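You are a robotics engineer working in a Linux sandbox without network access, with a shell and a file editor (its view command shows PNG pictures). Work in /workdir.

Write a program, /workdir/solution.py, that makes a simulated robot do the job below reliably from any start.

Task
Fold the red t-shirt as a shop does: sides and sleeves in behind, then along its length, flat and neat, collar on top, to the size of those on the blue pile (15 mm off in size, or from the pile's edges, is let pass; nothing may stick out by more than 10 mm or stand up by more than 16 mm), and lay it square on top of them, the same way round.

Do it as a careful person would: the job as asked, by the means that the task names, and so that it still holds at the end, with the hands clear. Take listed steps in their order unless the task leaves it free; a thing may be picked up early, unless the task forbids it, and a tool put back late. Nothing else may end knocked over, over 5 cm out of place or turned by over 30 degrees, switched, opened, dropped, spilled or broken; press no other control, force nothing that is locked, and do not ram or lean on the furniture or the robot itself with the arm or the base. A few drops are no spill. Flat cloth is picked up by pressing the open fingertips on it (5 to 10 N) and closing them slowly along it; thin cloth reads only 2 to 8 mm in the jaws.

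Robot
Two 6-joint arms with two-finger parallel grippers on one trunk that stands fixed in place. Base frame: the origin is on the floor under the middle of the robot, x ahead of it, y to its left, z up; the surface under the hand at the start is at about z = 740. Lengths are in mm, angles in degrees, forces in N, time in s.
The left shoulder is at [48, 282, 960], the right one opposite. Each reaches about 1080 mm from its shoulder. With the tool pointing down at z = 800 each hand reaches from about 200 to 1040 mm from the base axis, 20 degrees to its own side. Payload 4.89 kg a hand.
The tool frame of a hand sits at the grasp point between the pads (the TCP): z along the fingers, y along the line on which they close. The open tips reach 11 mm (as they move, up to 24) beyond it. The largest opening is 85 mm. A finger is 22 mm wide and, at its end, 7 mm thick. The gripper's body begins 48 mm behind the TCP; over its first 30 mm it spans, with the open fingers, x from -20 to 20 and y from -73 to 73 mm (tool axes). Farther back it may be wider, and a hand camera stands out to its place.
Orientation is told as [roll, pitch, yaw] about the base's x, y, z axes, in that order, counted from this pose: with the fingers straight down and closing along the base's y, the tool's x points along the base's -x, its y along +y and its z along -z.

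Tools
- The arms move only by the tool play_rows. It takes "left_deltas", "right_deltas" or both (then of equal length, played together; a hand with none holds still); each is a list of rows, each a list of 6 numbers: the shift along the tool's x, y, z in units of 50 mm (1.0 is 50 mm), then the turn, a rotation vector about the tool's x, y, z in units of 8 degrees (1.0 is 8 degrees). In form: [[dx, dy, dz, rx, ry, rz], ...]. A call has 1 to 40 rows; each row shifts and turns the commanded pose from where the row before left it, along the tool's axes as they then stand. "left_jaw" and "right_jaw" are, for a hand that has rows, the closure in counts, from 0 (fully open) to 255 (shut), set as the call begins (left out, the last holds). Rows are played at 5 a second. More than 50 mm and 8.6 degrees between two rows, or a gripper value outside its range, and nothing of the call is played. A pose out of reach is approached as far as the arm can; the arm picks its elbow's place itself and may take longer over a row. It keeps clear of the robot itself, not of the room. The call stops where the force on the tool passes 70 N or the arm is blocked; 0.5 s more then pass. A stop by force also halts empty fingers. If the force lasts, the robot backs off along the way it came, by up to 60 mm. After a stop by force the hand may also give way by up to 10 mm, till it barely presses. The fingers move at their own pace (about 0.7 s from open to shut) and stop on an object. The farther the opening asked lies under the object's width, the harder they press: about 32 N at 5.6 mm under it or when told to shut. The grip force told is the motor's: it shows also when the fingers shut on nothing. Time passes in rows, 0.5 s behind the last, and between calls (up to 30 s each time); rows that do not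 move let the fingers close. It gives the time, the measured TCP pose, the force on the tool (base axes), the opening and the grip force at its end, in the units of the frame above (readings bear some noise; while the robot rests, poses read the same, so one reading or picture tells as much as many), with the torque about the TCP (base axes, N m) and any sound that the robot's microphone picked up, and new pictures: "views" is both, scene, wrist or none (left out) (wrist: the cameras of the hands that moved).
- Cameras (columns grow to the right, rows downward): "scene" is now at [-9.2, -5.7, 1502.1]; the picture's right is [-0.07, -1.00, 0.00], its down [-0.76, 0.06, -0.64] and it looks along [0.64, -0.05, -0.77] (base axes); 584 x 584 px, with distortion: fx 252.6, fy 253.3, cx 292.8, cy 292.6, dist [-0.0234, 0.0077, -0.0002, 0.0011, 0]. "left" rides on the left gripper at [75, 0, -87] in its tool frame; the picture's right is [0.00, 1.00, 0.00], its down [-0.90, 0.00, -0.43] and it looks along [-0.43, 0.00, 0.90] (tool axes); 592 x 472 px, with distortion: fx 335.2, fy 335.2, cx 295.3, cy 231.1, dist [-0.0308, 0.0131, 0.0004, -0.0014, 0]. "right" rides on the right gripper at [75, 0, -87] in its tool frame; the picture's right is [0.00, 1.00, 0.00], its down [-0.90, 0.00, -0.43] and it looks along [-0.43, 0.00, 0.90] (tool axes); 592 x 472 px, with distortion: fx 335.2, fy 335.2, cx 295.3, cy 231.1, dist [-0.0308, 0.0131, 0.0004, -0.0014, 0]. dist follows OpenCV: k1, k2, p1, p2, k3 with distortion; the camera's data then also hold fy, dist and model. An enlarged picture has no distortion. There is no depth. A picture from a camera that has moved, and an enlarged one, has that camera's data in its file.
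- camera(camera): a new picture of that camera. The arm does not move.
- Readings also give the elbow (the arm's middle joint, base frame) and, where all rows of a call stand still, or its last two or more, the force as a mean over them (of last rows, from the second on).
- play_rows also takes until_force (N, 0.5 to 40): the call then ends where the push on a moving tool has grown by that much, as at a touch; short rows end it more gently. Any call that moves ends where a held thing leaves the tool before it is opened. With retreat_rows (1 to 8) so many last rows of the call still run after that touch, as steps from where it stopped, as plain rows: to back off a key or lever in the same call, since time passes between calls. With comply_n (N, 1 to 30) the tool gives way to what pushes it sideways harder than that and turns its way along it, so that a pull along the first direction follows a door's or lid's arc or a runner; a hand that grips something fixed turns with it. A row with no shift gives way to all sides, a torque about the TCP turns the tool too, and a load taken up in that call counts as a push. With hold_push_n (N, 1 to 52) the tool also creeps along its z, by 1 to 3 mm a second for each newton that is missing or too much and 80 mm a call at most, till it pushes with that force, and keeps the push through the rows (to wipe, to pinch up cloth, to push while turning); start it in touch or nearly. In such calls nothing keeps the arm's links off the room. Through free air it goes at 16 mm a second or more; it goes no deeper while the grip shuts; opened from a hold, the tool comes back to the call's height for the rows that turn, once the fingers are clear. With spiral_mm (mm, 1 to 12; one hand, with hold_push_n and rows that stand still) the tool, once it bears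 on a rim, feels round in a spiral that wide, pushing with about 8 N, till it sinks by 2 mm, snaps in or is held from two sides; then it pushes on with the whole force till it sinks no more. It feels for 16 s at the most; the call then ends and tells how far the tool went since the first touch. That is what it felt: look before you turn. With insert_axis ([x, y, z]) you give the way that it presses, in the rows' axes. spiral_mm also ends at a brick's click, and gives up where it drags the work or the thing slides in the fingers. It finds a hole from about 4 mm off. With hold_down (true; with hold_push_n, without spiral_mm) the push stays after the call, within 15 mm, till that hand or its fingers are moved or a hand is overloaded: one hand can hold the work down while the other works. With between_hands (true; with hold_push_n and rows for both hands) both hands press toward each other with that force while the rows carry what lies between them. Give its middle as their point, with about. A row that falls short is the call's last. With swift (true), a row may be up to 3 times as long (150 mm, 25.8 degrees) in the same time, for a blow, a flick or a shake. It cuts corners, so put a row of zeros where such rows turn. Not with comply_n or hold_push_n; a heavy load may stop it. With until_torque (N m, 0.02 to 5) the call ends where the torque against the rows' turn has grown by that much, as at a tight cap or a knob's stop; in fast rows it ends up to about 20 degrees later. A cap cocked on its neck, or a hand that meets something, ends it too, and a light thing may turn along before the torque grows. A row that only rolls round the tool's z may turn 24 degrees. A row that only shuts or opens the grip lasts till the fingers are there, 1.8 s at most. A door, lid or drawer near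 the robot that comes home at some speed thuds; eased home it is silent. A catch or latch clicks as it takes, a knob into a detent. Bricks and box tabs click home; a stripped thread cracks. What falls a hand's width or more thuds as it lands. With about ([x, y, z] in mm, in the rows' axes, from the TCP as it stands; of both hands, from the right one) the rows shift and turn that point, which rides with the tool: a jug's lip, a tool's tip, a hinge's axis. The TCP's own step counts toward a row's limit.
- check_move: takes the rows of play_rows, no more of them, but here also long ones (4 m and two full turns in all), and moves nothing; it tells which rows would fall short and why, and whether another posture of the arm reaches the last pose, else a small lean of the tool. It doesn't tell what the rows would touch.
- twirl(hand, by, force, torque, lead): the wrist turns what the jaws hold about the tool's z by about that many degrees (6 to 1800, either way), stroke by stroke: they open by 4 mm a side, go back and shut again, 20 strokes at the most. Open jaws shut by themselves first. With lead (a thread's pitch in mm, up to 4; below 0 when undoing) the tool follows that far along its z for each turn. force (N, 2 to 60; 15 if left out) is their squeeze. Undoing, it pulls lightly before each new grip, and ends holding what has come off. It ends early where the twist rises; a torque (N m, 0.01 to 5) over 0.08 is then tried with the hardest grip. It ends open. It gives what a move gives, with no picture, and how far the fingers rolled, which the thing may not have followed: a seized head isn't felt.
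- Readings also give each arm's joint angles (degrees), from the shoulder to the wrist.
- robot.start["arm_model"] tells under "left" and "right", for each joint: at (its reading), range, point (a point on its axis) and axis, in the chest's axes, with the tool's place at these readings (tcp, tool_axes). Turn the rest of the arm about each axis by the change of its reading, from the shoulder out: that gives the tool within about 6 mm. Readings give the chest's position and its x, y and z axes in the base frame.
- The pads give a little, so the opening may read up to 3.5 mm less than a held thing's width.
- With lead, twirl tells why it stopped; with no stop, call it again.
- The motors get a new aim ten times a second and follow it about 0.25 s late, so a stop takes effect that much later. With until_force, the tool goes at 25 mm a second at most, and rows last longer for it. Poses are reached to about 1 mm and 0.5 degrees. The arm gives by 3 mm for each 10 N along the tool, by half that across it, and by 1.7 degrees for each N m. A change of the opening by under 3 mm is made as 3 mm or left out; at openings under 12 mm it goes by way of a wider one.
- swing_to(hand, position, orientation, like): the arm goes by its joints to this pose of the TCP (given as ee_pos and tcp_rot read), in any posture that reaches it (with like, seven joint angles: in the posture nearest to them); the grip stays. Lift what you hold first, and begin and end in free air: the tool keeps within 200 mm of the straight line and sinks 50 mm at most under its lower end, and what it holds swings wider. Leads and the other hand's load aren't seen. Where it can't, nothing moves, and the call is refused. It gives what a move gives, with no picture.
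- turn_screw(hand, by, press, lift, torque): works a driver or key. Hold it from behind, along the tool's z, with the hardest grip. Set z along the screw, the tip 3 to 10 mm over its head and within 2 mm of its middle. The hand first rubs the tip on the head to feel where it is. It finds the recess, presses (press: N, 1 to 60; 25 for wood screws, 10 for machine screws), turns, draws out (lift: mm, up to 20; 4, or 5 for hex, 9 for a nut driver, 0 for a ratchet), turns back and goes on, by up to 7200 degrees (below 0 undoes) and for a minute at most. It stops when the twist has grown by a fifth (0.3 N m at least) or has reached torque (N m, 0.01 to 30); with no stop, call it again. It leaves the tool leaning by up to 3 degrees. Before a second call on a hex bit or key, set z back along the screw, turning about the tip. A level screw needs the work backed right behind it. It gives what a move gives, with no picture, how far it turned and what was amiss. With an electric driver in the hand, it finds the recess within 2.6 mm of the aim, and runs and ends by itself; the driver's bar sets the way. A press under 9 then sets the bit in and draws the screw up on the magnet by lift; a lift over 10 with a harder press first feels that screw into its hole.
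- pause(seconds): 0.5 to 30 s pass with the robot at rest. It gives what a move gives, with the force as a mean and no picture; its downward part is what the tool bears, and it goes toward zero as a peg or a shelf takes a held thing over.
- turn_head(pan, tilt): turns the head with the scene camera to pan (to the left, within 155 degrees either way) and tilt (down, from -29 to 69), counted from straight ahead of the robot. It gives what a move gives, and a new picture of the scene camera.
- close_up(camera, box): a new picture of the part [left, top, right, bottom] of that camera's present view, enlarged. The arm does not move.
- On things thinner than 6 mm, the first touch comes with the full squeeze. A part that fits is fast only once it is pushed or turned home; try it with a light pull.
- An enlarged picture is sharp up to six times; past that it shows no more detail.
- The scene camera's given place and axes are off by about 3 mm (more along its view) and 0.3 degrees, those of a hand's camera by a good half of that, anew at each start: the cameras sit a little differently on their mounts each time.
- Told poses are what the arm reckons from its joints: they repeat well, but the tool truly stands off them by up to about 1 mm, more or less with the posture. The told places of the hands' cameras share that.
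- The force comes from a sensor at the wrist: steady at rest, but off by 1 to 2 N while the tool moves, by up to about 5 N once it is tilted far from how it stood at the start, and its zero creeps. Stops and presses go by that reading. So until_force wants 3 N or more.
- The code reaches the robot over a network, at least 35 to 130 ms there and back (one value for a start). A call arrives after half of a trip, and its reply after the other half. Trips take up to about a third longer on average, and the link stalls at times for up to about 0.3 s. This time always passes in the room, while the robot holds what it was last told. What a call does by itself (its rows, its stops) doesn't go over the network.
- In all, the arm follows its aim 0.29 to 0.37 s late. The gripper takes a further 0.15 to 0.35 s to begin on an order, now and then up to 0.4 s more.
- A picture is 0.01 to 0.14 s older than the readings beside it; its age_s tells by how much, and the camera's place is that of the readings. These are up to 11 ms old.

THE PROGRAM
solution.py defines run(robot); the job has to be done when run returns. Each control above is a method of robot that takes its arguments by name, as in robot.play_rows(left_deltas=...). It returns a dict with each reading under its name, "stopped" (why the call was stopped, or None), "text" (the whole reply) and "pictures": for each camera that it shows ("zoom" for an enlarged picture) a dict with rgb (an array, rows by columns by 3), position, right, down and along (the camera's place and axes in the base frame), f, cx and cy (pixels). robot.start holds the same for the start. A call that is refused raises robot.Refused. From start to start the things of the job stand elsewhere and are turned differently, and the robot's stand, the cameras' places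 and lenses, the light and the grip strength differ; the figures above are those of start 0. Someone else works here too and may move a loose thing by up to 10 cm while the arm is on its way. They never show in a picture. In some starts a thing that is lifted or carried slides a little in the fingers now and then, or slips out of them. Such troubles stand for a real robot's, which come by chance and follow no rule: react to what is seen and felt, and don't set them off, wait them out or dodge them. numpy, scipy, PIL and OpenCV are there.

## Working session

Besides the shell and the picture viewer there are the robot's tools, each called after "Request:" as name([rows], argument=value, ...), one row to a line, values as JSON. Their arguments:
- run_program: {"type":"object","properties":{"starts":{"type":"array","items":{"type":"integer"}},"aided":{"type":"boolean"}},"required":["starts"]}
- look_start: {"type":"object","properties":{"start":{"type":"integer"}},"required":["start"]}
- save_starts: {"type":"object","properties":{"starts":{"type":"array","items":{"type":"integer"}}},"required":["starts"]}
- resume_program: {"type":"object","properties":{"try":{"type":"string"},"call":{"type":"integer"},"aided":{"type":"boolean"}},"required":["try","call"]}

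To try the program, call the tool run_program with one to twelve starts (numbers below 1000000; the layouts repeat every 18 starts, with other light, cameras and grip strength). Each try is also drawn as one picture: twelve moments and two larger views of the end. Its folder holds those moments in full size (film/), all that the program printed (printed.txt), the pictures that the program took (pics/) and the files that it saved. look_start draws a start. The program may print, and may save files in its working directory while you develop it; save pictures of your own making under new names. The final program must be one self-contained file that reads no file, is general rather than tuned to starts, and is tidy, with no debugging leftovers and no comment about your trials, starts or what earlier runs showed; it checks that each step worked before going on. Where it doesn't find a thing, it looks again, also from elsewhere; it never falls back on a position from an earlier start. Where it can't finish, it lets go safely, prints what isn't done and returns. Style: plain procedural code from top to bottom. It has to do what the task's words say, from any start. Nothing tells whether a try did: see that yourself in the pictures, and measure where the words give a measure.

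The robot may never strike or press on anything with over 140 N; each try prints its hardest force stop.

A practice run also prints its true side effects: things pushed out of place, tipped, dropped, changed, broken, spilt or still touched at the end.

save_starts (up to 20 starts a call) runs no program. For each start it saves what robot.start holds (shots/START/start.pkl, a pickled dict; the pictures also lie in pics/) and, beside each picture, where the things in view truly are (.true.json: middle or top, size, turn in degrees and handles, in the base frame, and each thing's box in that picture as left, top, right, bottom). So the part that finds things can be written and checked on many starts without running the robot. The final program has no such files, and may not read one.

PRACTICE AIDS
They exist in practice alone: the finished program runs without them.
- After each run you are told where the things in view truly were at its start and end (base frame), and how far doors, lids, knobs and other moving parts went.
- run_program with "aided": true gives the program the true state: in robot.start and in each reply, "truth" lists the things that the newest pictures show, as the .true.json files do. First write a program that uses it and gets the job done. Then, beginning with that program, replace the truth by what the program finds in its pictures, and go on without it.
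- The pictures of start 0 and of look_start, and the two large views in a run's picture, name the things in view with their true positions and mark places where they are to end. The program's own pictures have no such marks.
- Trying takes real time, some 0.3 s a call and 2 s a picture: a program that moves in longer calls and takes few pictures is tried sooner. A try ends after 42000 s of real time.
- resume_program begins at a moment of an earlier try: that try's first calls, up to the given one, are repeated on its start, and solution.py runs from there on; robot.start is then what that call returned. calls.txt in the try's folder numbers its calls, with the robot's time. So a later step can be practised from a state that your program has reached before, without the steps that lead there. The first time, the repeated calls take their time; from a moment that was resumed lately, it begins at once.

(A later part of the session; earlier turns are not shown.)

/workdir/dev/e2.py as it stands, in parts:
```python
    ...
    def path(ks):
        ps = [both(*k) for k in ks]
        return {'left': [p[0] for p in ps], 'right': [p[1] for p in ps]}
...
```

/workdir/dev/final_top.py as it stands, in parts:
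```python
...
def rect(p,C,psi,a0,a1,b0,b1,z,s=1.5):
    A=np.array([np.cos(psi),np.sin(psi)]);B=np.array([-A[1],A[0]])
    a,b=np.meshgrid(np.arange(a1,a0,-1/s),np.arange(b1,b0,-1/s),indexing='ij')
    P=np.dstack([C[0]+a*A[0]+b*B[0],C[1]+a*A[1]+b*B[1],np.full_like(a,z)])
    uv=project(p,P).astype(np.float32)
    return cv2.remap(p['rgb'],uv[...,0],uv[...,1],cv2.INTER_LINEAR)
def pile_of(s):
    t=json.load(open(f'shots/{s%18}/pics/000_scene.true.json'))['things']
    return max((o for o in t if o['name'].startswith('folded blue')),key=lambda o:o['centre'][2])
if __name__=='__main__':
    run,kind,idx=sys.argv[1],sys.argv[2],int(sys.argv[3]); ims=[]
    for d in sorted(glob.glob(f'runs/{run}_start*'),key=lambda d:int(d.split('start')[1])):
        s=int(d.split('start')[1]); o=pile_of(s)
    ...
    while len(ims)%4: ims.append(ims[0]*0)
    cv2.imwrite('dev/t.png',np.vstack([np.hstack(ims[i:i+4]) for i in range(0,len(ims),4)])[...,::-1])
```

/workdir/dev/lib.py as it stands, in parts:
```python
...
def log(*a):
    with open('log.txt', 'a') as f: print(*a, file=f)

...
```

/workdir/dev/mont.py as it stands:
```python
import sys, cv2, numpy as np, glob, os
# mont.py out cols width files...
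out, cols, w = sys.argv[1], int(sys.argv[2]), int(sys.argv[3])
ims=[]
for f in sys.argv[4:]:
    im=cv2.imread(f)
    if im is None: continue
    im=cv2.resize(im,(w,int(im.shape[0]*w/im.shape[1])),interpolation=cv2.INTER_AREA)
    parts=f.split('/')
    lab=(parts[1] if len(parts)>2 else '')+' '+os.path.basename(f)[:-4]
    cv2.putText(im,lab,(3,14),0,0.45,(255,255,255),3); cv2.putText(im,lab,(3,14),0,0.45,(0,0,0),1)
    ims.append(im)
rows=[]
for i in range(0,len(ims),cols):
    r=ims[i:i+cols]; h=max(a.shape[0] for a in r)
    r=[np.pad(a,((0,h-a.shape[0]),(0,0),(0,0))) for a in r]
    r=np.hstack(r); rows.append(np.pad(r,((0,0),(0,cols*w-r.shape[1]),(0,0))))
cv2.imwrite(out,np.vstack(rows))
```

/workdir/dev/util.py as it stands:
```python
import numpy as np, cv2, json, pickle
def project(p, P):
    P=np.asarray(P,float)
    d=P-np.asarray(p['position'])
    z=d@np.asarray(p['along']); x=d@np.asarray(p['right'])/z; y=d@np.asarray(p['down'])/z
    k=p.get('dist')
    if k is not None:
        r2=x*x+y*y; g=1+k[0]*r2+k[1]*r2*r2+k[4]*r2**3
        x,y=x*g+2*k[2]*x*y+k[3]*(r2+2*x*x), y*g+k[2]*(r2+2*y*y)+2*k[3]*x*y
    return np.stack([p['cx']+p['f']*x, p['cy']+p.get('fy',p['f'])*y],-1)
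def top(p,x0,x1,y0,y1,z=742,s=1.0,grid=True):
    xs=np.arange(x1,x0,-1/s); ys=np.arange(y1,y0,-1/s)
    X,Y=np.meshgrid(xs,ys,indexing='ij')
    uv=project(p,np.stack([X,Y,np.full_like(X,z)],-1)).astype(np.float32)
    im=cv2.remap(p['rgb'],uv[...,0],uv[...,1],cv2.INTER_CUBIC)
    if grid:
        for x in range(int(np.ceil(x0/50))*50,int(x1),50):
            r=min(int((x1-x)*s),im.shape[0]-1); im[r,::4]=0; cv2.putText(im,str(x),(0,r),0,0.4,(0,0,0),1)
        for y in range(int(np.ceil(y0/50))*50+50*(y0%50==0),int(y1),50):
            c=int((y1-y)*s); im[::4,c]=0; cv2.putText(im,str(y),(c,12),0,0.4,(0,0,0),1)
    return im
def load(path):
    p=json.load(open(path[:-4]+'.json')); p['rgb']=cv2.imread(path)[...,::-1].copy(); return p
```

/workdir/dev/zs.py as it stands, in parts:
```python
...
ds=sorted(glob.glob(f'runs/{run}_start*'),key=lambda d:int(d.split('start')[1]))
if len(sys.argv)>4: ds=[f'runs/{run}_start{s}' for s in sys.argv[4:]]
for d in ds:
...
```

Request:
run_program(starts=[0,1,2,3,4,5,6,7,8,9,10,11], aided=true)

```text
start 0: the program ran to its end; ended at 77 s after 38 calls; force stops 0; side effects: none; picture: runs/005_start0/film.png
truly, at the start (base frame, mm): red t-shirt middle [615.0, -65.0, 742.0], its own corners (two of the hem, then the upper outer ends) [[410.0, 86.0, 742.0], [410.0, -215.0, 743.0], [716.0, -295.0, 743.0], [716.0, 166.0, 743.0]], the middle of its top edge [795.0, -65.0, 742.0], 100% lying open; folded blue t-shirt middle [504.0, -330.0, 770.0], turned -92.0 degrees; folded blue t-shirt middle [509.0, -324.0, 750.0], turned -95.0 degrees; pink napkin middle [517.0, 370.0, 746.0], its own corners [[403.0, 461.0, 744.0], [416.0, 218.0, 753.0], [519.0, 444.0, 745.0], [652.0, 476.0, 744.0]], 66% lying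 open; green knob middle [644.0, -535.0, 755.0], turned -90.0 degrees; yellow knob middle [582.0, -535.0, 755.0], turned -90.0 degrees; thumb nut middle [715.0, -535.0, 749.0], turned -90.0 degrees; napkin tray middle [800.0, 380.0, 749.0], turned -90.0 degrees; pink knob middle [520.0, -535.0, 755.0], turned -90.0 degrees; thumb nut middle [777.0, -535.0, 749.0], turned -90.0 degrees; blue cup lid middle [770.0, 540.0, 755.0], turned -90.0 degrees; heart ring middle [525.0, -645.0, 758.0], turned -78.0 degrees
truly, at the end (base frame, mm): red t-shirt middle [501.0, -329.0, 794.0], its own corners (two of the hem, then the upper outer ends) [[592.0, -278.0, 785.0], [586.0, -369.0, 785.0], [547.0, -333.0, 786.0], [556.0, -341.0, 798.0]], the middle of its top edge [600.0, -342.0, 782.0], 28% lying open; folded blue t-shirt middle [504.0, -330.0, 770.0], turned -92.0 degrees; folded blue t-shirt middle [509.0, -324.0, 750.0], turned -95.0 degrees; thumb nut middle [715.0, -535.0, 749.0], turned -90.0 degrees; green knob middle [644.0, -535.0, 755.0], turned -90.0 degrees; thumb nut middle [777.0, -535.0, 749.0], turned -90.0 degrees; yellow knob middle [582.0, -535.0, 755.0], turned -90.0 degrees; pink knob middle [520.0, -535.0, 755.0], turned -90.0 degrees; onigiri press base middle [650.0, -730.0, 797.0], turned -90.0 degrees; heart ring middle [525.0, -645.0, 758.0], turned -78.0 degrees; mould plate middle [765.0, -730.0, 748.0], turned -88.0 degrees; guide bar middle [840.0, -730.0, 745.0], turned -91.0 degrees; press leaflet middle [969.0, -730.0, 873.0], turned -90.0 degrees; triangle ring middle [529.0, -730.0, 758.0], turned -99.0 degrees

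start 1: the program ran to its end; ended at 70 s after 33 calls; force stops 0; side effects: none; picture: runs/005_start1/film.png
truly, at the start (base frame, mm): red t-shirt middle [715.0, 35.0, 742.0], its own corners (two of the hem, then the upper outer ends) [[510.0, 186.0, 742.0], [510.0, -115.0, 743.0], [816.0, -195.0, 743.0], [816.0, 266.0, 743.0]], the middle of its top edge [895.0, 35.0, 742.0], 100% lying open; folded blue t-shirt middle [599.0, -222.0, 770.0], turned -84.0 degrees; folded blue t-shirt middle [604.0, -216.0, 750.0], turned -87.0 degrees; pink napkin middle [617.0, 470.0, 746.0], its own corners [[503.0, 561.0, 744.0], [516.0, 318.0, 753.0], [619.0, 544.0, 745.0], [752.0, 576.0, 744.0]], 66% lying open; napkin tray middle [900.0, 480.0, 749.0], turned -90.0 degrees; pink knob middle [620.0, -435.0, 755.0], turned -90.0 degrees; yellow knob middle [682.0, -435.0, 755.0], turned -90.0 degrees; green knob middle [744.0, -435.0, 755.0], turned -90.0 degrees; thumb nut middle [815.0, -435.0, 749.0], turned -90.0 degrees
truly, at the end (base frame, mm): red t-shirt middle [598.0, -220.0, 793.0], its own corners (two of the hem, then the upper outer ends) [[682.0, -159.0, 789.0], [691.0, -241.0, 790.0], [636.0, -194.0, 785.0], [644.0, -245.0, 797.0]], the middle of its top edge [699.0, -216.0, 788.0], 29% lying open; folded blue t-shirt middle [599.0, -222.0, 770.0], turned -84.0 degrees; folded blue t-shirt middle [604.0, -216.0, 750.0], turned -87.0 degrees; thumb nut middle [815.0, -435.0, 749.0], turned -90.0 degrees; green knob middle [744.0, -435.0, 755.0], turned -90.0 degrees; thumb nut middle [877.0, -435.0, 749.0], turned -90.0 degrees; yellow knob middle [682.0, -435.0, 755.0], turned -90.0 degrees; pink knob middle [620.0, -435.0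, 755.0], turned -90.0 degrees; heart ring middle [625.0, -545.0, 758.0], turned -78.0 degrees; onigiri press base middle [750.0, -630.0, 797.0], turned -90.0 degrees; mould plate middle [865.0, -630.0, 748.0], turned -88.0 degrees; guide bar middle [940.0, -630.0, 745.0], turned -91.0 degrees; press leaflet middle [1069.0, -630.0, 873.0], turned -90.0 degrees; triangle ring middle [629.0, -630.0, 758.0], turned -99.0 degrees

start 2: the program ran to its end; ended at 65 s after 32 calls; force stops 0; side effects: none; picture: runs/005_start2/film.png
truly, at the start (base frame, mm): red t-shirt middle [715.0, -15.0, 742.0], its own corners (two of the hem, then the upper outer ends) [[510.0, 136.0, 742.0], [510.0, -165.0, 743.0], [816.0, -245.0, 743.0], [816.0, 216.0, 743.0]], the middle of its top edge [895.0, -15.0, 742.0], 100% lying open; pink napkin middle [617.0, 420.0, 746.0], its own corners [[503.0, 511.0, 744.0], [516.0, 268.0, 753.0], [619.0, 494.0, 745.0], [752.0, 526.0, 744.0]], 66% lying open; folded blue t-shirt middle [588.0, -289.0, 770.0], turned -88.0 degrees; folded blue t-shirt middle [594.0, -283.0, 750.0], turned -91.0 degrees; yellow knob middle [682.0, -485.0, 755.0], turned -90.0 degrees; green knob middle [744.0, -485.0, 755.0], turned -90.0 degrees; pink knob middle [620.0, -485.0, 755.0], turned -90.0 degrees; thumb nut middle [815.0, -485.0, 749.0], turned -90.0 degrees; thumb nut middle [877.0, -485.0, 749.0], turned -90.0 degrees; heart ring middle [625.0, -595.0, 758.0], turned -78.0 degrees; napkin tray middle [900.0, 430.0, 749.0], turned -90.0 degrees
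truly, at the end (base frame, mm): red t-shirt middle [581.0, -291.0, 793.0], its own corners (two of the hem, then the upper outer ends) [[670.0, -253.0, 792.0], [672.0, -323.0, 793.0], [625.0, -261.0, 787.0], [624.0, -311.0, 793.0]], the middle of its top edge [680.0, -296.0, 789.0], 28% lying open; folded blue t-shirt middle [588.0, -289.0, 770.0], turned -88.0 degrees; folded blue t-shirt middle [594.0, -283.0, 750.0], turned -91.0 degrees; green knob middle [744.0, -485.0, 755.0], turned -90.0 degrees; thumb nut middle [815.0, -485.0, 749.0], turned -90.0 degrees; thumb nut middle [877.0, -485.0, 749.0], turned -90.0 degrees; yellow knob middle [682.0, -485.0, 755.0], turned -90.0 degrees; pink knob middle [620.0, -485.0, 755.0], turned -90.0 degrees; onigiri press base middle [750.0, -680.0, 797.0], turned -90.0 degrees; heart ring middle [625.0, -595.0, 758.0], turned -78.0 degrees; mould plate middle [865.0, -680.0, 748.0], turned -88.0 degrees; guide bar middle [940.0, -680.0, 745.0], turned -91.0 degrees; triangle ring middle [629.0, -680.0, 758.0], turned -99.0 degrees; press leaflet middle [1069.0, -680.0, 873.0], turned -90.0 degrees; round ring middle [625.0, -765.0, 758.0], turned -90.0 degrees

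start 3: the program ran to its end; ended at 78 s after 39 calls; force stops 0; side effects: none; picture: runs/005_start3/film.png
truly, at the start (base frame, mm): red t-shirt middle [615.0, -65.0, 742.0], its own corners (two of the hem, then the upper outer ends) [[410.0, 86.0, 742.0], [410.0, -215.0, 743.0], [716.0, -295.0, 743.0], [716.0, 166.0, 743.0]], the middle of its top edge [795.0, -65.0, 742.0], 100% lying open; napkin tray middle [800.0, 380.0, 749.0], turned -90.0 degrees; folded blue t-shirt middle [497.0, -349.0, 770.0], turned -86.0 degrees; pink napkin middle [517.0, 370.0, 746.0], its own corners [[403.0, 461.0, 744.0], [416.0, 218.0, 753.0], [519.0, 444.0, 745.0], [652.0, 476.0, 744.0]], 66% lying open; folded blue t-shirt middle [503.0, -342.0, 750.0], turned -88.0 degrees; green knob middle [644.0, -535.0, 755.0], turned -90.0 degrees; yellow knob middle [582.0, -535.0, 755.0], turned -90.0 degrees; thumb nut middle [715.0, -535.0, 749.0], turned -90.0 degrees; pink knob middle [520.0, -535.0, 755.0], turned -90.0 degrees; thumb nut middle [777.0, -535.0, 749.0], turned -90.0 degrees; blue cup lid middle [770.0, 540.0, 755.0], turned -90.0 degrees; heart ring middle [525.0, -645.0, 758.0], turned -78.0 degrees
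truly, at the end (base frame, mm): red t-shirt middle [492.0, -347.0, 793.0], its own corners (two of the hem, then the upper outer ends) [[577.0, -292.0, 789.0], [584.0, -377.0, 788.0], [543.0, -341.0, 786.0], [542.0, -362.0, 802.0]], the middle of its top edge [592.0, -341.0, 784.0], 29% lying open; folded blue t-shirt middle [497.0, -349.0, 770.0], turned -86.0 degrees; folded blue t-shirt middle [502.0, -342.0, 750.0], turned -88.0 degrees; thumb nut middle [715.0, -535.0, 749.0], turned -90.0 degrees; green knob middle [644.0, -535.0, 755.0], turned -90.0 degrees; thumb nut middle [777.0, -535.0, 749.0], turned -90.0 degrees; yellow knob middle [582.0, -535.0, 755.0], turned -90.0 degrees; pink knob middle [520.0, -535.0, 755.0], turned -90.0 degrees; onigiri press base middle [650.0, -730.0, 797.0], turned -90.0 degrees; heart ring middle [525.0, -645.0, 758.0], turned -78.0 degrees; mould plate middle [765.0, -730.0, 748.0], turned -88.0 degrees; guide bar middle [840.0, -730.0, 745.0], turned -91.0 degrees; press leaflet middle [969.0, -730.0, 873.0], turned -90.0 degrees; triangle ring middle [529.0, -730.0, 758.0], turned -99.0 degrees; round ring middle [525.0, -815.0, 758.0], turned -90.0 degrees

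start 4: the program ran to its end; ended at 63 s after 32 calls; force stops 0; side effects: none; picture: runs/005_start4/film.png
truly, at the start (base frame, mm): red t-shirt middle [665.0, 35.0, 742.0], its own corners (two of the hem, then the upper outer ends) [[460.0, 186.0, 742.0], [460.0, -116.0, 743.0], [766.0, -195.0, 743.0], [766.0, 265.0, 743.0]], the middle of its top edge [845.0, 35.0, 742.0], 100% lying open; folded blue t-shirt middle [536.0, -236.0, 770.0], turned -89.0 degrees; folded blue t-shirt middle [541.0, -230.0, 750.0], turned -91.0 degrees; yellow knob middle [632.0, -435.0, 755.0], turned -90.0 degrees; pink knob middle [570.0, -435.0, 755.0], turned -90.0 degrees; green knob middle [694.0, -435.0, 755.0], turned -90.0 degrees; pink napkin middle [567.0, 470.0, 746.0], its own corners [[453.0, 561.0, 744.0], [466.0, 317.0, 753.0], [569.0, 544.0, 745.0], [702.0, 576.0, 744.0]], 66% lying open; thumb nut middle [765.0, -435.0, 749.0], turned -90.0 degrees; napkin tray middle [850.0, 480.0, 749.0], turned -90.0 degrees; thumb nut middle [827.0, -435.0, 749.0], turned -90.0 degrees; heart ring middle [575.0, -545.0, 758.0], turned -78.0 degrees
truly, at the end (base frame, mm): red t-shirt middle [529.0, -235.0, 793.0], its own corners (two of the hem, then the upper outer ends) [[620.0, -191.0, 794.0], [616.0, -275.0, 795.0], [576.0, -213.0, 786.0], [581.0, -248.0, 790.0]], the middle of its top edge [630.0, -237.0, 788.0], 30% lying open; folded blue t-shirt middle [536.0, -236.0, 770.0], turned -89.0 degrees; folded blue t-shirt middle [541.0, -230.0, 750.0], turned -91.0 degrees; green knob middle [694.0, -435.0, 755.0], turned -90.0 degrees; thumb nut middle [765.0, -435.0, 749.0], turned -90.0 degrees; thumb nut middle [827.0, -435.0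, 749.0], turned -90.0 degrees; yellow knob middle [632.0, -435.0, 755.0], turned -90.0 degrees; pink knob middle [570.0, -435.0, 755.0], turned -90.0 degrees; heart ring middle [575.0, -545.0, 758.0], turned -78.0 degrees; onigiri press base middle [700.0, -630.0, 797.0], turned -90.0 degrees; mould plate middle [815.0, -630.0, 748.0], turned -88.0 degrees; guide bar middle [890.0, -630.0, 745.0], turned -91.0 degrees; triangle ring middle [579.0, -631.0, 758.0], turned -99.0 degrees; press leaflet middle [1019.0, -630.0, 873.0], turned -90.0 degrees; round ring middle [575.0, -715.0, 758.0], turned -90.0 degrees

start 5: the program ran to its end; ended at 64 s after 33 calls; force stops 0; side effects: none; picture: runs/005_start5/film.png
truly, at the start (base frame, mm): red t-shirt middle [665.0, -15.0, 742.0], its own corners (two of the hem, then the upper outer ends) [[460.0, 136.0, 742.0], [460.0, -165.0, 743.0], [766.0, -245.0, 743.0], [766.0, 216.0, 743.0]], the middle of its top edge [845.0, -15.0, 742.0], 100% lying open; folded blue t-shirt middle [531.0, -291.0, 770.0], turned -90.0 degrees; folded blue t-shirt middle [537.0, -285.0, 750.0], turned -93.0 degrees; pink napkin middle [567.0, 420.0, 746.0], its own corners [[453.0, 511.0, 744.0], [466.0, 268.0, 753.0], [569.0, 494.0, 745.0], [702.0, 526.0, 744.0]], 66% lying open; yellow knob middle [632.0, -485.0, 755.0], turned -90.0 degrees; green knob middle [694.0, -485.0, 755.0], turned -90.0 degrees; pink knob middle [570.0, -485.0, 755.0], turned -90.0 degrees; thumb nut middle [765.0, -485.0, 749.0], turned -90.0 degrees; napkin tray middle [850.0, 430.0, 749.0], turned -90.0 degrees; thumb nut middle [827.0, -485.0, 749.0], turned -90.0 degrees; heart ring middle [575.0, -595.0, 758.0], turned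 -78.0 degrees; blue cup lid middle [820.0, 590.0, 755.0], turned -90.0 degrees
truly, at the end (base frame, mm): red t-shirt middle [531.0, -294.0, 793.0], its own corners (two of the hem, then the upper outer ends) [[635.0, -220.0, 781.0], [623.0, -342.0, 792.0], [584.0, -288.0, 788.0], [576.0, -308.0, 799.0]], the middle of its top edge [626.0, -302.0, 789.0], 31% lying open; folded blue t-shirt middle [531.0, -291.0, 770.0], turned -90.0 degrees; folded blue t-shirt middle [537.0, -285.0, 750.0], turned -93.0 degrees; green knob middle [694.0, -485.0, 755.0], turned -90.0 degrees; thumb nut middle [765.0, -485.0, 749.0], turned -90.0 degrees; thumb nut middle [827.0, -485.0, 749.0], turned -90.0 degrees; yellow knob middle [632.0, -485.0, 755.0], turned -90.0 degrees; pink knob middle [570.0, -485.0, 755.0], turned -90.0 degrees; heart ring middle [575.0, -595.0, 758.0], turned -78.0 degrees; onigiri press base middle [700.0, -680.0, 797.0], turned -90.0 degrees; mould plate middle [815.0, -680.0, 748.0], turned -88.0 degrees; triangle ring middle [579.0, -680.0, 758.0], turned -99.0 degrees; guide bar middle [890.0, -680.0, 745.0], turned -91.0 degrees; press leaflet middle [1019.0, -680.0, 873.0], turned -90.0 degrees; round ring middle [575.0, -765.0, 758.0], turned -90.0 degrees

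start 6: the program ran to its end; ended at 63 s after 32 calls; force stops 0; side effects: none; picture: runs/005_start6/film.png
truly, at the start (base frame, mm): red t-shirt middle [665.0, -65.0, 742.0], its own corners (two of the hem, then the upper outer ends) [[460.0, 86.0, 742.0], [460.0, -216.0, 743.0], [766.0, -295.0, 743.0], [766.0, 165.0, 743.0]], the middle of its top edge [845.0, -65.0, 742.0], 100% lying open; folded blue t-shirt middle [554.0, -337.0, 770.0], turned -86.0 degrees; folded blue t-shirt middle [560.0, -331.0, 750.0], turned -88.0 degrees; yellow knob middle [632.0, -535.0, 755.0], turned -90.0 degrees; green knob middle [694.0, -535.0, 755.0], turned -90.0 degrees; pink knob middle [570.0, -535.0, 755.0], turned -90.0 degrees; thumb nut middle [765.0, -535.0, 749.0], turned -90.0 degrees; thumb nut middle [827.0, -535.0, 749.0], turned -90.0 degrees; heart ring middle [575.0, -645.0, 758.0], turned -78.0 degrees; pink napkin middle [567.0, 370.0, 746.0], its own corners [[453.0, 461.0, 744.0], [466.0, 217.0, 753.0], [569.0, 444.0, 745.0], [702.0, 476.0, 744.0]], 66% lying open; onigiri press base middle [700.0, -730.0, 797.0], turned -90.0 degrees; triangle ring middle [579.0, -731.0, 758.0], turned -99.0 degrees; mould plate middle [815.0, -730.0, 748.0], turned -88.0 degrees
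truly, at the end (base frame, mm): red t-shirt middle [547.0, -339.0, 793.0], its own corners (two of the hem, then the upper outer ends) [[647.0, -276.0, 788.0], [637.0, -365.0, 786.0], [592.0, -344.0, 787.0], [583.0, -366.0, 801.0]], the middle of its top edge [644.0, -332.0, 787.0], 29% lying open; folded blue t-shirt middle [554.0, -337.0, 770.0], turned -86.0 degrees; folded blue t-shirt middle [560.0, -331.0, 750.0], turned -88.0 degrees; thumb nut middle [765.0, -535.0, 749.0], turned -90.0 degrees; green knob middle [694.0, -535.0, 755.0], turned -90.0 degrees; thumb nut middle [827.0, -535.0, 749.0], turned -90.0 degrees; yellow knob middle [632.0, -535.0, 755.0], turned -90.0 degrees; pink knob middle [570.0, -535.0, 755.0], turned -90.0 degrees; onigiri press base middle [700.0, -730.0, 797.0], turned -90.0 degrees; mould plate middle [815.0, -730.0, 748.0], turned -88.0 degrees; heart ring middle [575.0, -645.0, 758.0], turned -78.0 degrees; guide bar middle [890.0, -730.0, 745.0], turned -91.0 degrees; press leaflet middle [1019.0, -730.0, 873.0], turned -90.0 degrees; triangle ring middle [579.0, -731.0, 758.0], turned -99.0 degrees

start 7: the program ran to its end; ended at 66 s after 33 calls; force stops 0; side effects: none; picture: runs/005_start7/film.png
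truly, at the start (base frame, mm): red t-shirt middle [715.0, 35.0, 742.0], its own corners (two of the hem, then the upper outer ends) [[510.0, 186.0, 742.0], [510.0, -116.0, 743.0], [816.0, -195.0, 743.0], [816.0, 265.0, 743.0]], the middle of its top edge [895.0, 35.0, 742.0], 100% lying open; folded blue t-shirt middle [605.0, -235.0, 770.0], turned -85.0 degrees; folded blue t-shirt middle [611.0, -229.0, 750.0], turned -88.0 degrees; pink knob middle [620.0, -435.0, 755.0], turned -90.0 degrees; pink napkin middle [617.0, 470.0, 746.0], its own corners [[503.0, 561.0, 744.0], [516.0, 317.0, 753.0], [619.0, 544.0, 745.0], [752.0, 576.0, 744.0]], 66% lying open; yellow knob middle [682.0, -435.0, 755.0], turned -90.0 degrees; green knob middle [744.0, -435.0, 755.0], turned -90.0 degrees
truly, at the end (base frame, mm): red t-shirt middle [601.0, -233.0, 792.0], its own corners (two of the hem, then the upper outer ends) [[692.0, -172.0, 789.0], [697.0, -257.0, 791.0], [651.0, -214.0, 786.0], [643.0, -250.0, 792.0]], the middle of its top edge [696.0, -225.0, 789.0], 29% lying open; folded blue t-shirt middle [605.0, -235.0, 770.0], turned -85.0 degrees; folded blue t-shirt middle [610.0, -229.0, 750.0], turned -88.0 degrees; thumb nut middle [815.0, -435.0, 749.0], turned -90.0 degrees; green knob middle [744.0, -435.0, 755.0], turned -90.0 degrees; thumb nut middle [877.0, -435.0, 749.0], turned -90.0 degrees; yellow knob middle [682.0, -435.0, 755.0], turned -90.0 degrees; pink knob middle [620.0, -435.0, 755.0], turned -90.0 degrees; onigiri press base middle [750.0, -630.0, 797.0], turned -90.0 degrees; mould plate middle [865.0, -630.0, 748.0], turned -88.0 degrees; heart ring middle [625.0, -545.0, 758.0], turned -78.0 degrees; guide bar middle [940.0, -630.0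, 745.0], turned -91.0 degrees; press leaflet middle [1069.0, -630.0, 873.0], turned -90.0 degrees; triangle ring middle [629.0, -631.0, 758.0], turned -99.0 degrees

start 8: the program ran to its end; ended at 66 s after 32 calls; force stops 0; side effects: none; picture: runs/005_start8/film.png
truly, at the start (base frame, mm): red t-shirt middle [715.0, -15.0, 742.0], its own corners (two of the hem, then the upper outer ends) [[510.0, 136.0, 742.0], [510.0, -165.0, 743.0], [816.0, -245.0, 743.0], [816.0, 216.0, 743.0]], the middle of its top edge [895.0, -15.0, 742.0], 100% lying open; pink napkin middle [617.0, 420.0, 746.0], its own corners [[503.0, 511.0, 744.0], [516.0, 268.0, 753.0], [619.0, 494.0, 745.0], [752.0, 526.0, 744.0]], 66% lying open; folded blue t-shirt middle [599.0, -283.0, 770.0], turned -86.0 degrees; folded blue t-shirt middle [604.0, -276.0, 750.0], turned -89.0 degrees; pink knob middle [620.0, -485.0, 755.0], turned -90.0 degrees; yellow knob middle [682.0, -485.0, 755.0], turned -90.0 degrees; napkin tray middle [900.0, 430.0, 749.0], turned -90.0 degrees; green knob middle [744.0, -485.0, 755.0], turned -90.0 degrees; heart ring middle [625.0, -595.0, 758.0], turned -78.0 degrees; thumb nut middle [815.0, -485.0, 749.0], turned -90.0 degrees; blue cup lid middle [870.0, 590.0, 755.0], turned -90.0 degrees
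truly, at the end (base frame, mm): red t-shirt middle [596.0, -284.0, 793.0], its own corners (two of the hem, then the upper outer ends) [[688.0, -227.0, 792.0], [691.0, -303.0, 790.0], [648.0, -259.0, 786.0], [641.0, -305.0, 795.0]], the middle of its top edge [692.0, -289.0, 791.0], 29% lying open; folded blue t-shirt middle [599.0, -283.0, 770.0], turned -86.0 degrees; folded blue t-shirt middle [604.0, -276.0, 750.0], turned -89.0 degrees; thumb nut middle [815.0, -485.0, 749.0], turned -90.0 degrees; green knob middle [744.0, -485.0, 755.0], turned -90.0 degrees; thumb nut middle [877.0, -485.0, 749.0], turned -90.0 degrees; yellow knob middle [682.0, -485.0, 755.0], turned -90.0 degrees; pink knob middle [620.0, -485.0, 755.0], turned -90.0 degrees; onigiri press base middle [750.0, -680.0, 797.0], turned -90.0 degrees; heart ring middle [625.0, -595.0, 758.0], turned -78.0 degrees; mould plate middle [865.0, -680.0, 748.0], turned -88.0 degrees; guide bar middle [940.0, -680.0, 745.0], turned -91.0 degrees; press leaflet middle [1069.0, -680.0, 873.0], turned -90.0 degrees; triangle ring middle [629.0, -680.0, 758.0], turned -99.0 degrees

start 9: the program ran to its end; ended at 62 s after 33 calls; force stops 0; side effects: none; picture: runs/005_start9/film.png
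truly, at the start (base frame, mm): red t-shirt middle [615.0, -65.0, 742.0], its own corners (two of the hem, then the upper outer ends) [[410.0, 86.0, 742.0], [410.0, -215.0, 743.0], [716.0, -295.0, 743.0], [716.0, 166.0, 743.0]], the middle of its top edge [795.0, -65.0, 742.0], 100% lying open; green knob middle [644.0, -535.0, 755.0], turned -90.0 degrees; yellow knob middle [582.0, -535.0, 755.0], turned -90.0 degrees; folded blue t-shirt middle [498.0, -340.0, 770.0], turned -98.0 degrees; thumb nut middle [715.0, -535.0, 749.0], turned -90.0 degrees; folded blue t-shirt middle [504.0, -335.0, 750.0], turned -100.0 degrees; pink knob middle [520.0, -535.0, 755.0], turned -90.0 degrees; thumb nut middle [777.0, -535.0, 749.0], turned -90.0 degrees; pink napkin middle [517.0, 370.0, 746.0], its own corners [[403.0, 461.0, 744.0], [416.0, 218.0, 753.0], [519.0, 444.0, 745.0], [652.0, 476.0, 744.0]], 66% lying open; heart ring middle [525.0, -645.0, 758.0], turned -78.0 degrees; napkin tray middle [800.0, 380.0, 749.0], turned -90.0 degrees; onigiri press base middle [650.0, -730.0, 797.0], turned -90.0 degrees; triangle ring middle [529.0, -730.0, 758.0], turned -99.0 degrees; mould plate middle [765.0, -730.0, 748.0], turned -88.0 degrees; guide bar middle [840.0, -730.0, 745.0], turned -91.0 degrees
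truly, at the end (base frame, mm): red t-shirt middle [496.0, -340.0, 792.0], its own corners (two of the hem, then the upper outer ends) [[591.0, -313.0, 795.0], [583.0, -368.0, 790.0], [544.0, -343.0, 787.0], [526.0, -377.0, 796.0]], the middle of its top edge [591.0, -358.0, 790.0], 29% lying open; folded blue t-shirt middle [498.0, -340.0, 770.0], turned -98.0 degrees; folded blue t-shirt middle [504.0, -335.0, 750.0], turned -100.0 degrees; thumb nut middle [715.0, -535.0, 749.0], turned -90.0 degrees; green knob middle [644.0, -535.0, 755.0], turned -90.0 degrees; thumb nut middle [777.0, -535.0, 749.0], turned -90.0 degrees; yellow knob middle [582.0, -535.0, 755.0], turned -90.0 degrees; pink knob middle [520.0, -535.0, 755.0], turned -90.0 degrees; onigiri press base middle [650.0, -730.0, 797.0], turned -90.0 degrees; heart ring middle [525.0, -645.0, 758.0], turned -78.0 degrees; mould plate middle [765.0, -730.0, 748.0], turned -88.0 degrees; guide bar middle [840.0, -730.0, 745.0], turned -91.0 degrees; press leaflet middle [969.0, -730.0, 873.0], turned -90.0 degrees; triangle ring middle [529.0, -730.0, 758.0], turned -99.0 degrees

start 10: the program ran to its end; ended at 66 s after 32 calls; force stops 0; side effects: none; picture: runs/005_start10/film.png
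truly, at the start (base frame, mm): red t-shirt middle [665.0, -65.0, 742.0], its own corners (two of the hem, then the upper outer ends) [[460.0, 86.0, 742.0], [460.0, -215.0, 743.0], [766.0, -295.0, 743.0], [766.0, 166.0, 743.0]], the middle of its top edge [845.0, -65.0, 742.0], 100% lying open; folded blue t-shirt middle [547.0, -323.0, 770.0], turned -88.0 degrees; folded blue t-shirt middle [552.0, -316.0, 750.0], turned -91.0 degrees; pink napkin middle [567.0, 370.0, 746.0], its own corners [[453.0, 461.0, 744.0], [466.0, 218.0, 753.0], [569.0, 444.0, 745.0], [702.0, 476.0, 744.0]], 66% lying open; green knob middle [694.0, -535.0, 755.0], turned -90.0 degrees; yellow knob middle [632.0, -535.0, 755.0], turned -90.0 degrees; thumb nut middle [765.0, -535.0, 749.0], turned -90.0 degrees; pink knob middle [570.0, -535.0, 755.0], turned -90.0 degrees; thumb nut middle [827.0, -535.0, 749.0], turned -90.0 degrees; napkin tray middle [850.0, 380.0, 749.0], turned -90.0 degrees; heart ring middle [575.0, -645.0, 758.0], turned -78.0 degrees
truly, at the end (base frame, mm): red t-shirt middle [544.0, -325.0, 793.0], its own corners (two of the hem, then the upper outer ends) [[636.0, -288.0, 788.0], [631.0, -350.0, 790.0], [601.0, -312.0, 789.0], [587.0, -343.0, 796.0]], the middle of its top edge [641.0, -324.0, 789.0], 28% lying open; folded blue t-shirt middle [547.0, -323.0, 770.0], turned -88.0 degrees; folded blue t-shirt middle [552.0, -316.0, 750.0], turned -91.0 degrees; thumb nut middle [765.0, -535.0, 749.0], turned -90.0 degrees; green knob middle [694.0, -535.0, 755.0], turned -90.0 degrees; thumb nut middle [827.0, -535.0, 749.0], turned -90.0 degrees; yellow knob middle [632.0, -535.0, 755.0], turned -90.0 degrees; pink knob middle [570.0, -535.0, 755.0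], turned -90.0 degrees; heart ring middle [575.0, -645.0, 758.0], turned -78.0 degrees; onigiri press base middle [700.0, -730.0, 797.0], turned -90.0 degrees; mould plate middle [815.0, -730.0, 748.0], turned -88.0 degrees; guide bar middle [890.0, -730.0, 745.0], turned -91.0 degrees; press leaflet middle [1019.0, -730.0, 873.0], turned -90.0 degrees; triangle ring middle [579.0, -730.0, 758.0], turned -99.0 degrees

start 11: the program ran to its end; ended at 67 s after 33 calls; force stops 0; side effects: none; picture: runs/005_start11/film.png
truly, at the start (base frame, mm): red t-shirt middle [665.0, 85.0, 742.0], its own corners (two of the hem, then the upper outer ends) [[460.0, 236.0, 742.0], [460.0, -66.0, 743.0], [766.0, -145.0, 743.0], [766.0, 315.0, 743.0]], the middle of its top edge [845.0, 85.0, 742.0], 100% lying open; folded blue t-shirt middle [550.0, -176.0, 770.0], turned -83.0 degrees; folded blue t-shirt middle [555.0, -169.0, 750.0], turned -86.0 degrees; pink knob middle [570.0, -385.0, 755.0], turned -90.0 degrees; yellow knob middle [632.0, -385.0, 755.0], turned -90.0 degrees; green knob middle [694.0, -385.0, 755.0], turned -90.0 degrees; pink napkin middle [567.0, 520.0, 746.0], its own corners [[453.0, 611.0, 744.0], [466.0, 367.0, 753.0], [569.0, 594.0, 745.0], [702.0, 626.0, 744.0]], 66% lying open; thumb nut middle [765.0, -385.0, 749.0], turned -90.0 degrees; heart ring middle [575.0, -495.0, 758.0], turned -78.0 degrees; napkin tray middle [850.0, 530.0, 749.0], turned -90.0 degrees
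truly, at the end (base frame, mm): red t-shirt middle [546.0, -177.0, 793.0], its own corners (two of the hem, then the upper outer ends) [[638.0, -108.0, 790.0], [643.0, -207.0, 789.0], [593.0, -149.0, 786.0], [589.0, -192.0, 791.0]], the middle of its top edge [641.0, -164.0, 788.0], 29% lying open; folded blue t-shirt middle [548.0, -176.0, 770.0], turned -83.0 degrees; folded blue t-shirt middle [554.0, -169.0, 750.0], turned -86.0 degrees; thumb nut middle [765.0, -385.0, 749.0], turned -90.0 degrees; green knob middle [694.0, -385.0, 755.0], turned -90.0 degrees; thumb nut middle [827.0, -385.0, 749.0], turned -90.0 degrees; yellow knob middle [632.0, -385.0, 755.0], turned -90.0 degrees; pink knob middle [570.0, -385.0, 755.0], turned -90.0 degrees; onigiri press base middle [700.0, -580.0, 797.0], turned -90.0 degrees; heart ring middle [575.0, -495.0, 758.0], turned -78.0 degrees; mould plate middle [815.0, -580.0, 748.0], turned -88.0 degrees; guide bar middle [890.0, -580.0, 745.0], turned -91.0 degrees; press leaflet middle [1019.0, -580.0, 873.0], turned -90.0 degrees; triangle ring middle [579.0, -581.0, 758.0], turned -99.0 degrees
```

```bash
cd /workdir; ls runs/005_start0 | head -80 | tr '\n' ' '; cat > dev/ev.py <<'E'
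# ev.py run tag cam z : top-down pictures in the true pile frame
import sys,glob,json,os; sys.path.insert(0,'dev')
from util import *
from final_top import rect,pile_of
def truth(d,tag,name='red'):
    o=None
    for l in open(d+'/log.txt'):
        if l.startswith('TRUTH '+tag+' '):
            t=json.loads(l.split(' ',2)[2])
            if t['name'].startswith(name): o=t
    return o
def dirs(run): return sorted(glob.glob(f'runs/{run}_start*'),key=lambda d:int(d.split('start')[1]))
if __name__=='__main__':
    run,tag,z=sys.argv[1],sys.argv[2],float(sys.argv[3]); ims=[]; S=1.7
    for d in dirs(run):
        s=int(d.split('start')[1]); o=pile_of(s)
        if not os.path.exists(f'{d}/my_{tag}.png'): continue
        p=load(f'{d}/my_{tag}.png')
        im=rect(p,o['centre'],np.radians(o['yaw']+90),-125,125,-125,125,z,S)
        for m,c in ((0,(0,0,0)),(10,(255,255,255))):
            cv2.rectangle(im,(int((125-90-m)*S),int((125-99.5-m)*S)),(int((125+90+m)*S),int((125+99.5+m)*S)),c,1)
        t=truth(d,tag.rsplit('_',1)[0])
        cv2.putText(im,str(s)+(' top %d'%(t['top_z']-781) if t else ''),(3,18),0,0.6,(0,0,0),2); ims.append(im)
    while len(ims)%4: ims.append(ims[0]*0)
    cv2.imwrite('dev/t.png',np.vstack([np.hstack(ims[i:i+4]) for i in range(0,len(ims),4)])[...,::-1])
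E
python3 dev/ev.py 005 top_right 796; for s in 0 1 2 3 4 5 6 7 8 9 10 11; do grep -h "^variant\|^offsets\|^strip [-0-9f]" runs/005_start$s/log.txt | tr '\n' ' ' | sed 's/\(\.[0-9]\)[0-9]*/\1/g'; grep -h "^pinch\|^lift\|^far" runs/005_start$s/log.txt | grep -o " o[0-9.]*" | tr '\n' ' '; echo; done; python3 dev/mont.py dev/m0.png 4 480 $(for s in 0 1 2 3 4 5 6 7 8 9 10 11; do echo runs/005_start$s/my_final_zoom.png; done)
```

```text
calls.txt film film.png log.txt my_dab_left.json my_dab_left.png my_dab_right.json my_dab_right.png my_far_left.json my_far_left.png my_far_right.json my_far_right.png my_far_scene.json my_far_scene.png my_final_zoom.json my_final_zoom.png my_flap_left.json my_flap_left.png my_flap_right.json my_flap_right.png my_flap_zoom.json my_flap_zoom.png my_hang2_left.json my_hang2_left.png my_hang2_right.json my_hang2_right.png my_hang2_zoom.json my_hang2_zoom.png my_hover1_left.json my_hover1_left.png my_hover1_right.json my_hover1_right.png my_hover2_left.json my_hover2_left.png my_hover2_right.json my_hover2_right.png my_laid1_left.json my_laid1_left.png my_laid1_right.json my_laid1_right.png my_laid2_left.json my_laid2_left.png my_laid2_right.json my_laid2_right.png my_lift1_left.json my_lift1_left.png my_lift1_right.json my_lift1_right.png my_off_left.json my_off_left.png my_off_right.json my_off_right.png my_opened_left.json my_opened_left.png my_opened_right.json my_opened_right.png my_pinch2_left.json my_pinch2_left.png my_pinch2_right.json my_pinch2_right.png my_side_left.json my_side_left.png my_side_right.json my_side_right.png my_start_zoom.json my_start_zoom.png my_strip_left.json my_strip_left.png my_strip_right.json my_strip_right.png my_strip_zoom.json my_strip_zoom.png my_survey_left.json my_survey_left.png my_survey_right.json my_survey_right.png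 my_top_left.json my_top_left.png my_top_right.json my_top_right.png variant 0 (34, 55, 0, 1, 0, 'up') offsets hem, sleeve -24.6 -27.0 along -192.9 105.7 strip 3.0 3.1 66.0 167.7 392.0 -12.6  o4.0  o4.8  o4.0  o4.8  o6.8  o7.3  o6.4  o7.3  o6.4  o6.8 
variant 1 (34, 55, 0, 0, 0, 'wipe') offsets hem, sleeve -30.4 -32.4 along -193.5 106.0 strip 0.0 2.3 65.4 168.4 390.5 -12.1  o4.0  o3.2  o4.0  o3.2  o7.6  o8.3  o7.6  o8.3  o7.2  o7.9 
variant 2 (43, 55, 0, 0, 0, 'up') offsets hem, sleeve -18.4 -26.2 along -191.4 109.8 strip 1.5 0.3 65.4 168.8 393.5 3.5  o5.3  o4.8  o3.2  o4.4  o7.1  o7.1  o6.9  o6.9  o6.9  o6.4 
variant 3 (25, 70, 0, 1, 0, 'wipe') offsets hem, sleeve -19.3 -27.5 along -191.0 109.3 strip 4.3 0.3 65.1 171.2 393.7 -0.1  o3.1  o4.3  o3.1  o4.3  o7.6  o7.9  o7.6  o7.9  o7.6  o7.6 
variant 4 (34, 70, 0, 0, 0, 'up') offsets hem, sleeve -21.6 -31.2 along -188.8 111.0 strip -0.0 -1.7 64.9 170.4 394.5 -1.5  o3.2  o5.3  o3.2  o4.8  o7.1  o7.1  o7.1  o7.1  o6.8  o7.1 
variant 5 (43, 70, 0, 0, 0, 'wipe') offsets hem, sleeve -21.1 -25.7 along -192.4 108.5 strip 0.6 0.3 65.4 173.1 393.5 0.9  o3.2  o3.6  o3.2  o3.2  o7.6  o8.0  o7.6  o7.1  o7.1  o7.1 
variant 6 (34, 55, 10, 0, 0, 'up') offsets hem, sleeve -19.4 -30.3 along -188.8 110.6 strip 0.9 1.3 65.3 171.8 395.1 2.1  o3.2  o6.1  o3.2  o3.5  o7.2  o9.6  o6.7  o9.1  o6.7  o8.3 
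variant 7 (34, 62, 0, 0, 0, 'wipe') offsets hem, sleeve -21.1 -24.0 along -190.1 109.8 strip 1.0 -0.0 65.9 170.5 390.7 3.0  o3.1  o3.6  o3.1  o3.6  o6.8  o8.8  o6.8  o8.4  o6.5  o7.9 
variant 8 (43, 62, 0, 0, 0, 'up') offsets hem, sleeve -18.4 -24.5 along -191.4 111.2 strip 2.5 -0.3 65.0 167.1 389.4 -6.6  o3.9  o3.6  o3.9  o3.6  o8.1  o7.3  o7.6  o7.3  o7.6  o7.3 
variant 9 (25, 62, 15, 0, 0, 'wipe') offsets hem, sleeve -19.7 -23.0 along -191.9 107.2 strip 0.8 0.5 65.5 168.6 395.3 -4.7  o3.5  o4.0  o3.5  o4.0  o7.9  o7.7  o7.7  o7.7  o7.3  o7.3 
variant 10 (43, 62, 8, 0, 0, 'up') offsets hem, sleeve -19.8 -29.4 along -189.7 110.1 strip 1.3 2.6 65.0 168.7 393.2 -1.6  o3.1  o4.9  o3.1  o4.5  o8.0  o7.3  o7.7  o6.6  o7.3  o6.6 
variant 11 (34, 62, 0, 0, 5, 'wipe') offsets hem, sleeve -20.2 -25.3 along -190.6 109.4 strip 2.1 0.8 64.5 170.5 394.4 4.7  o3.3  o4.8  o3.3  o4.4  o6.8  o7.7  o6.8  o7.3  o6.4  o7.3 
```

View /workdir/dev/t.png

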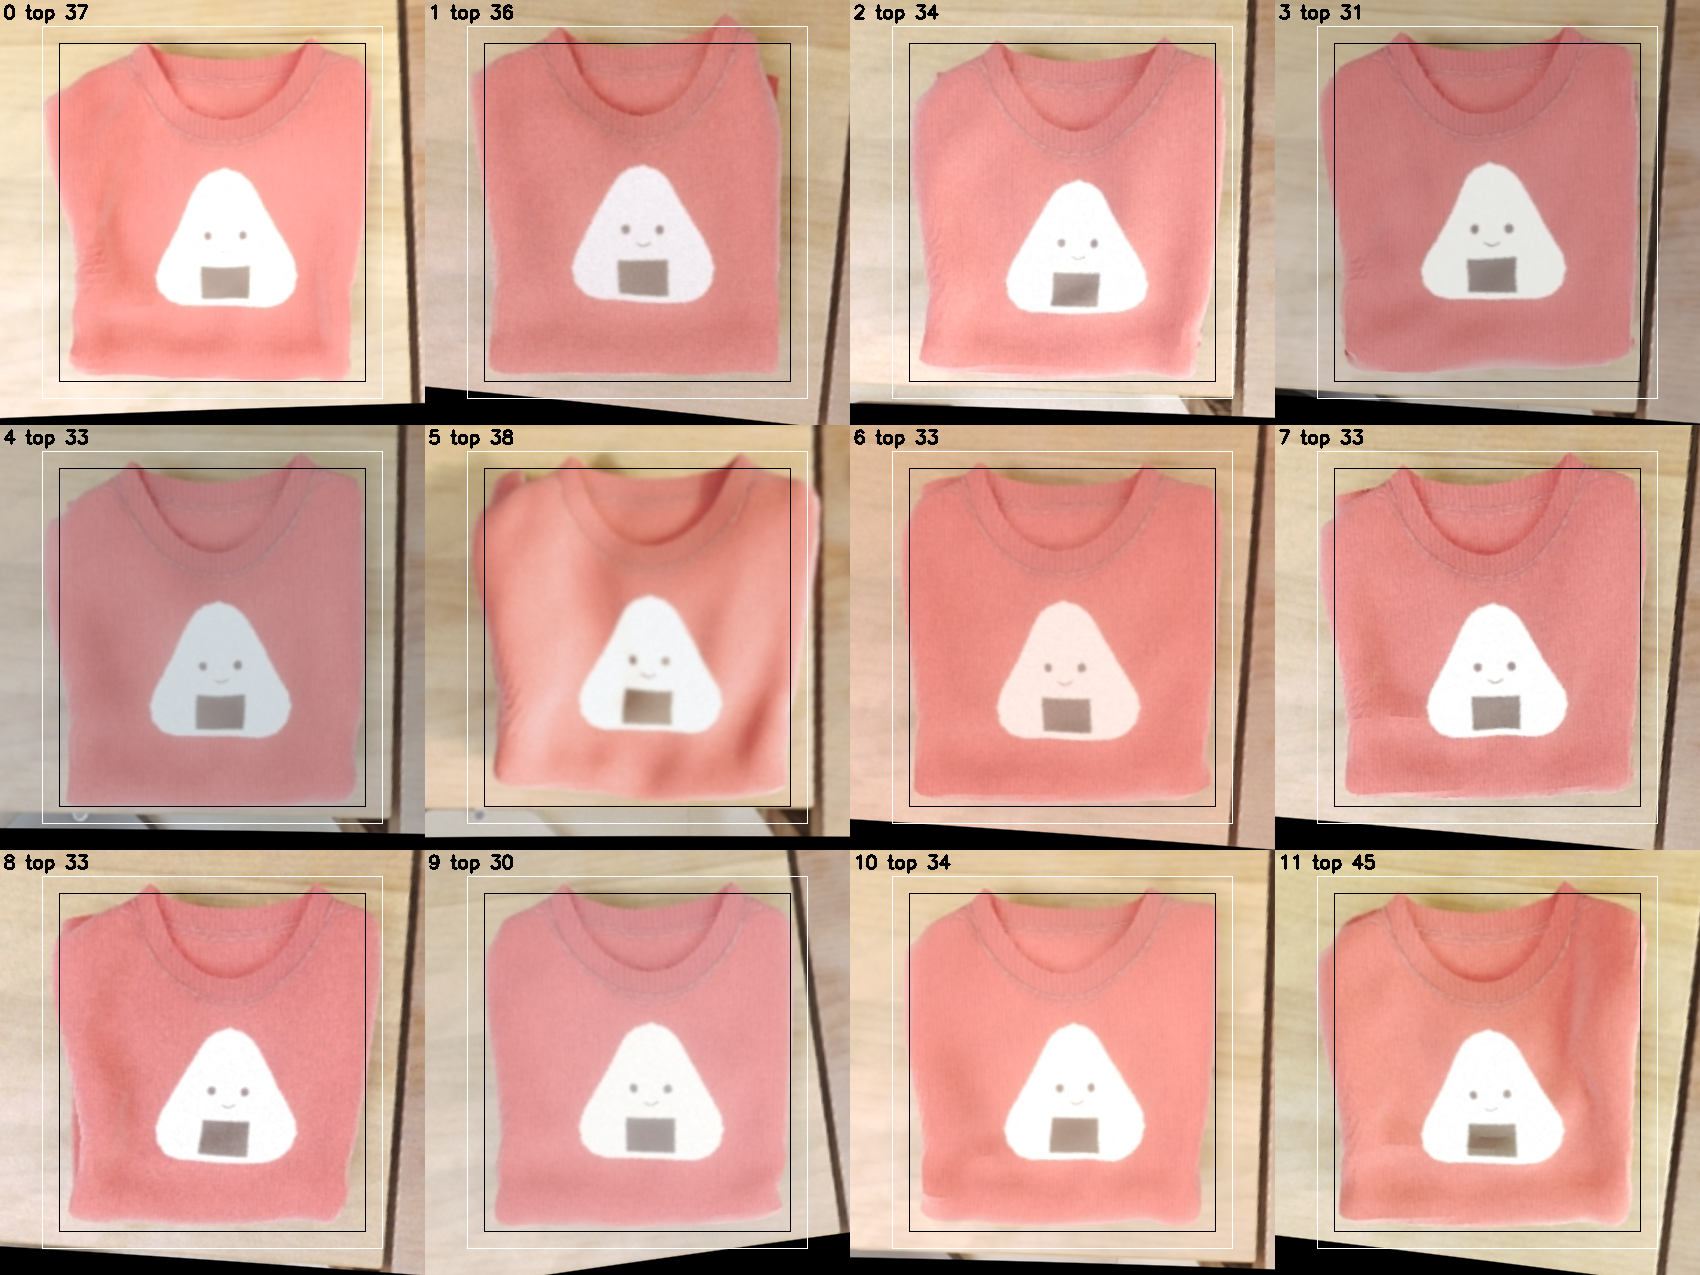

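```bash
cd /workdir; cat > dev/crop.py <<'E'
# crop.py run tag cols width x0 y0 x1 y1 [starts]
import sys,glob,cv2,numpy as np,os
run,tag,cols,w=sys.argv[1],sys.argv[2],int(sys.argv[3]),int(sys.argv[4]); x0,y0,x1,y1=map(int,sys.argv[5:9])
ds=sorted(glob.glob(f'runs/{run}_start*'),key=lambda d:int(d.split('start')[1]))
if len(sys.argv)>9: ds=[f'runs/{run}_start{s}' for s in sys.argv[9:]]
ims=[]
for d in ds:
  for t in tag.split(','):
    if not os.path.exists(f'{d}/my_{t}.png'): continue
    im=cv2.imread(f'{d}/my_{t}.png')[y0:y1,x0:x1]
    im=cv2.resize(im,(w,int((y1-y0)*w/(x1-x0))),interpolation=cv2.INTER_CUBIC if w>x1-x0 else cv2.INTER_AREA)
    lab=d.split('start')[1]+(' '+t if ',' in tag else '')
    cv2.putText(im,lab,(3,16),0,0.55,(255,255,255),3); cv2.putText(im,lab,(3,16),0,0.55,(0,0,0),1); ims.append(im)
while len(ims)%cols: ims.append(ims[0]*0)
cv2.imwrite('dev/m1.png',np.vstack([np.hstack(ims[i:i+cols]) for i in range(0,len(ims),cols)]))
E
python3 dev/crop.py 005 side_left 3 560 170 10 420 170
```

```text
(no output)
```

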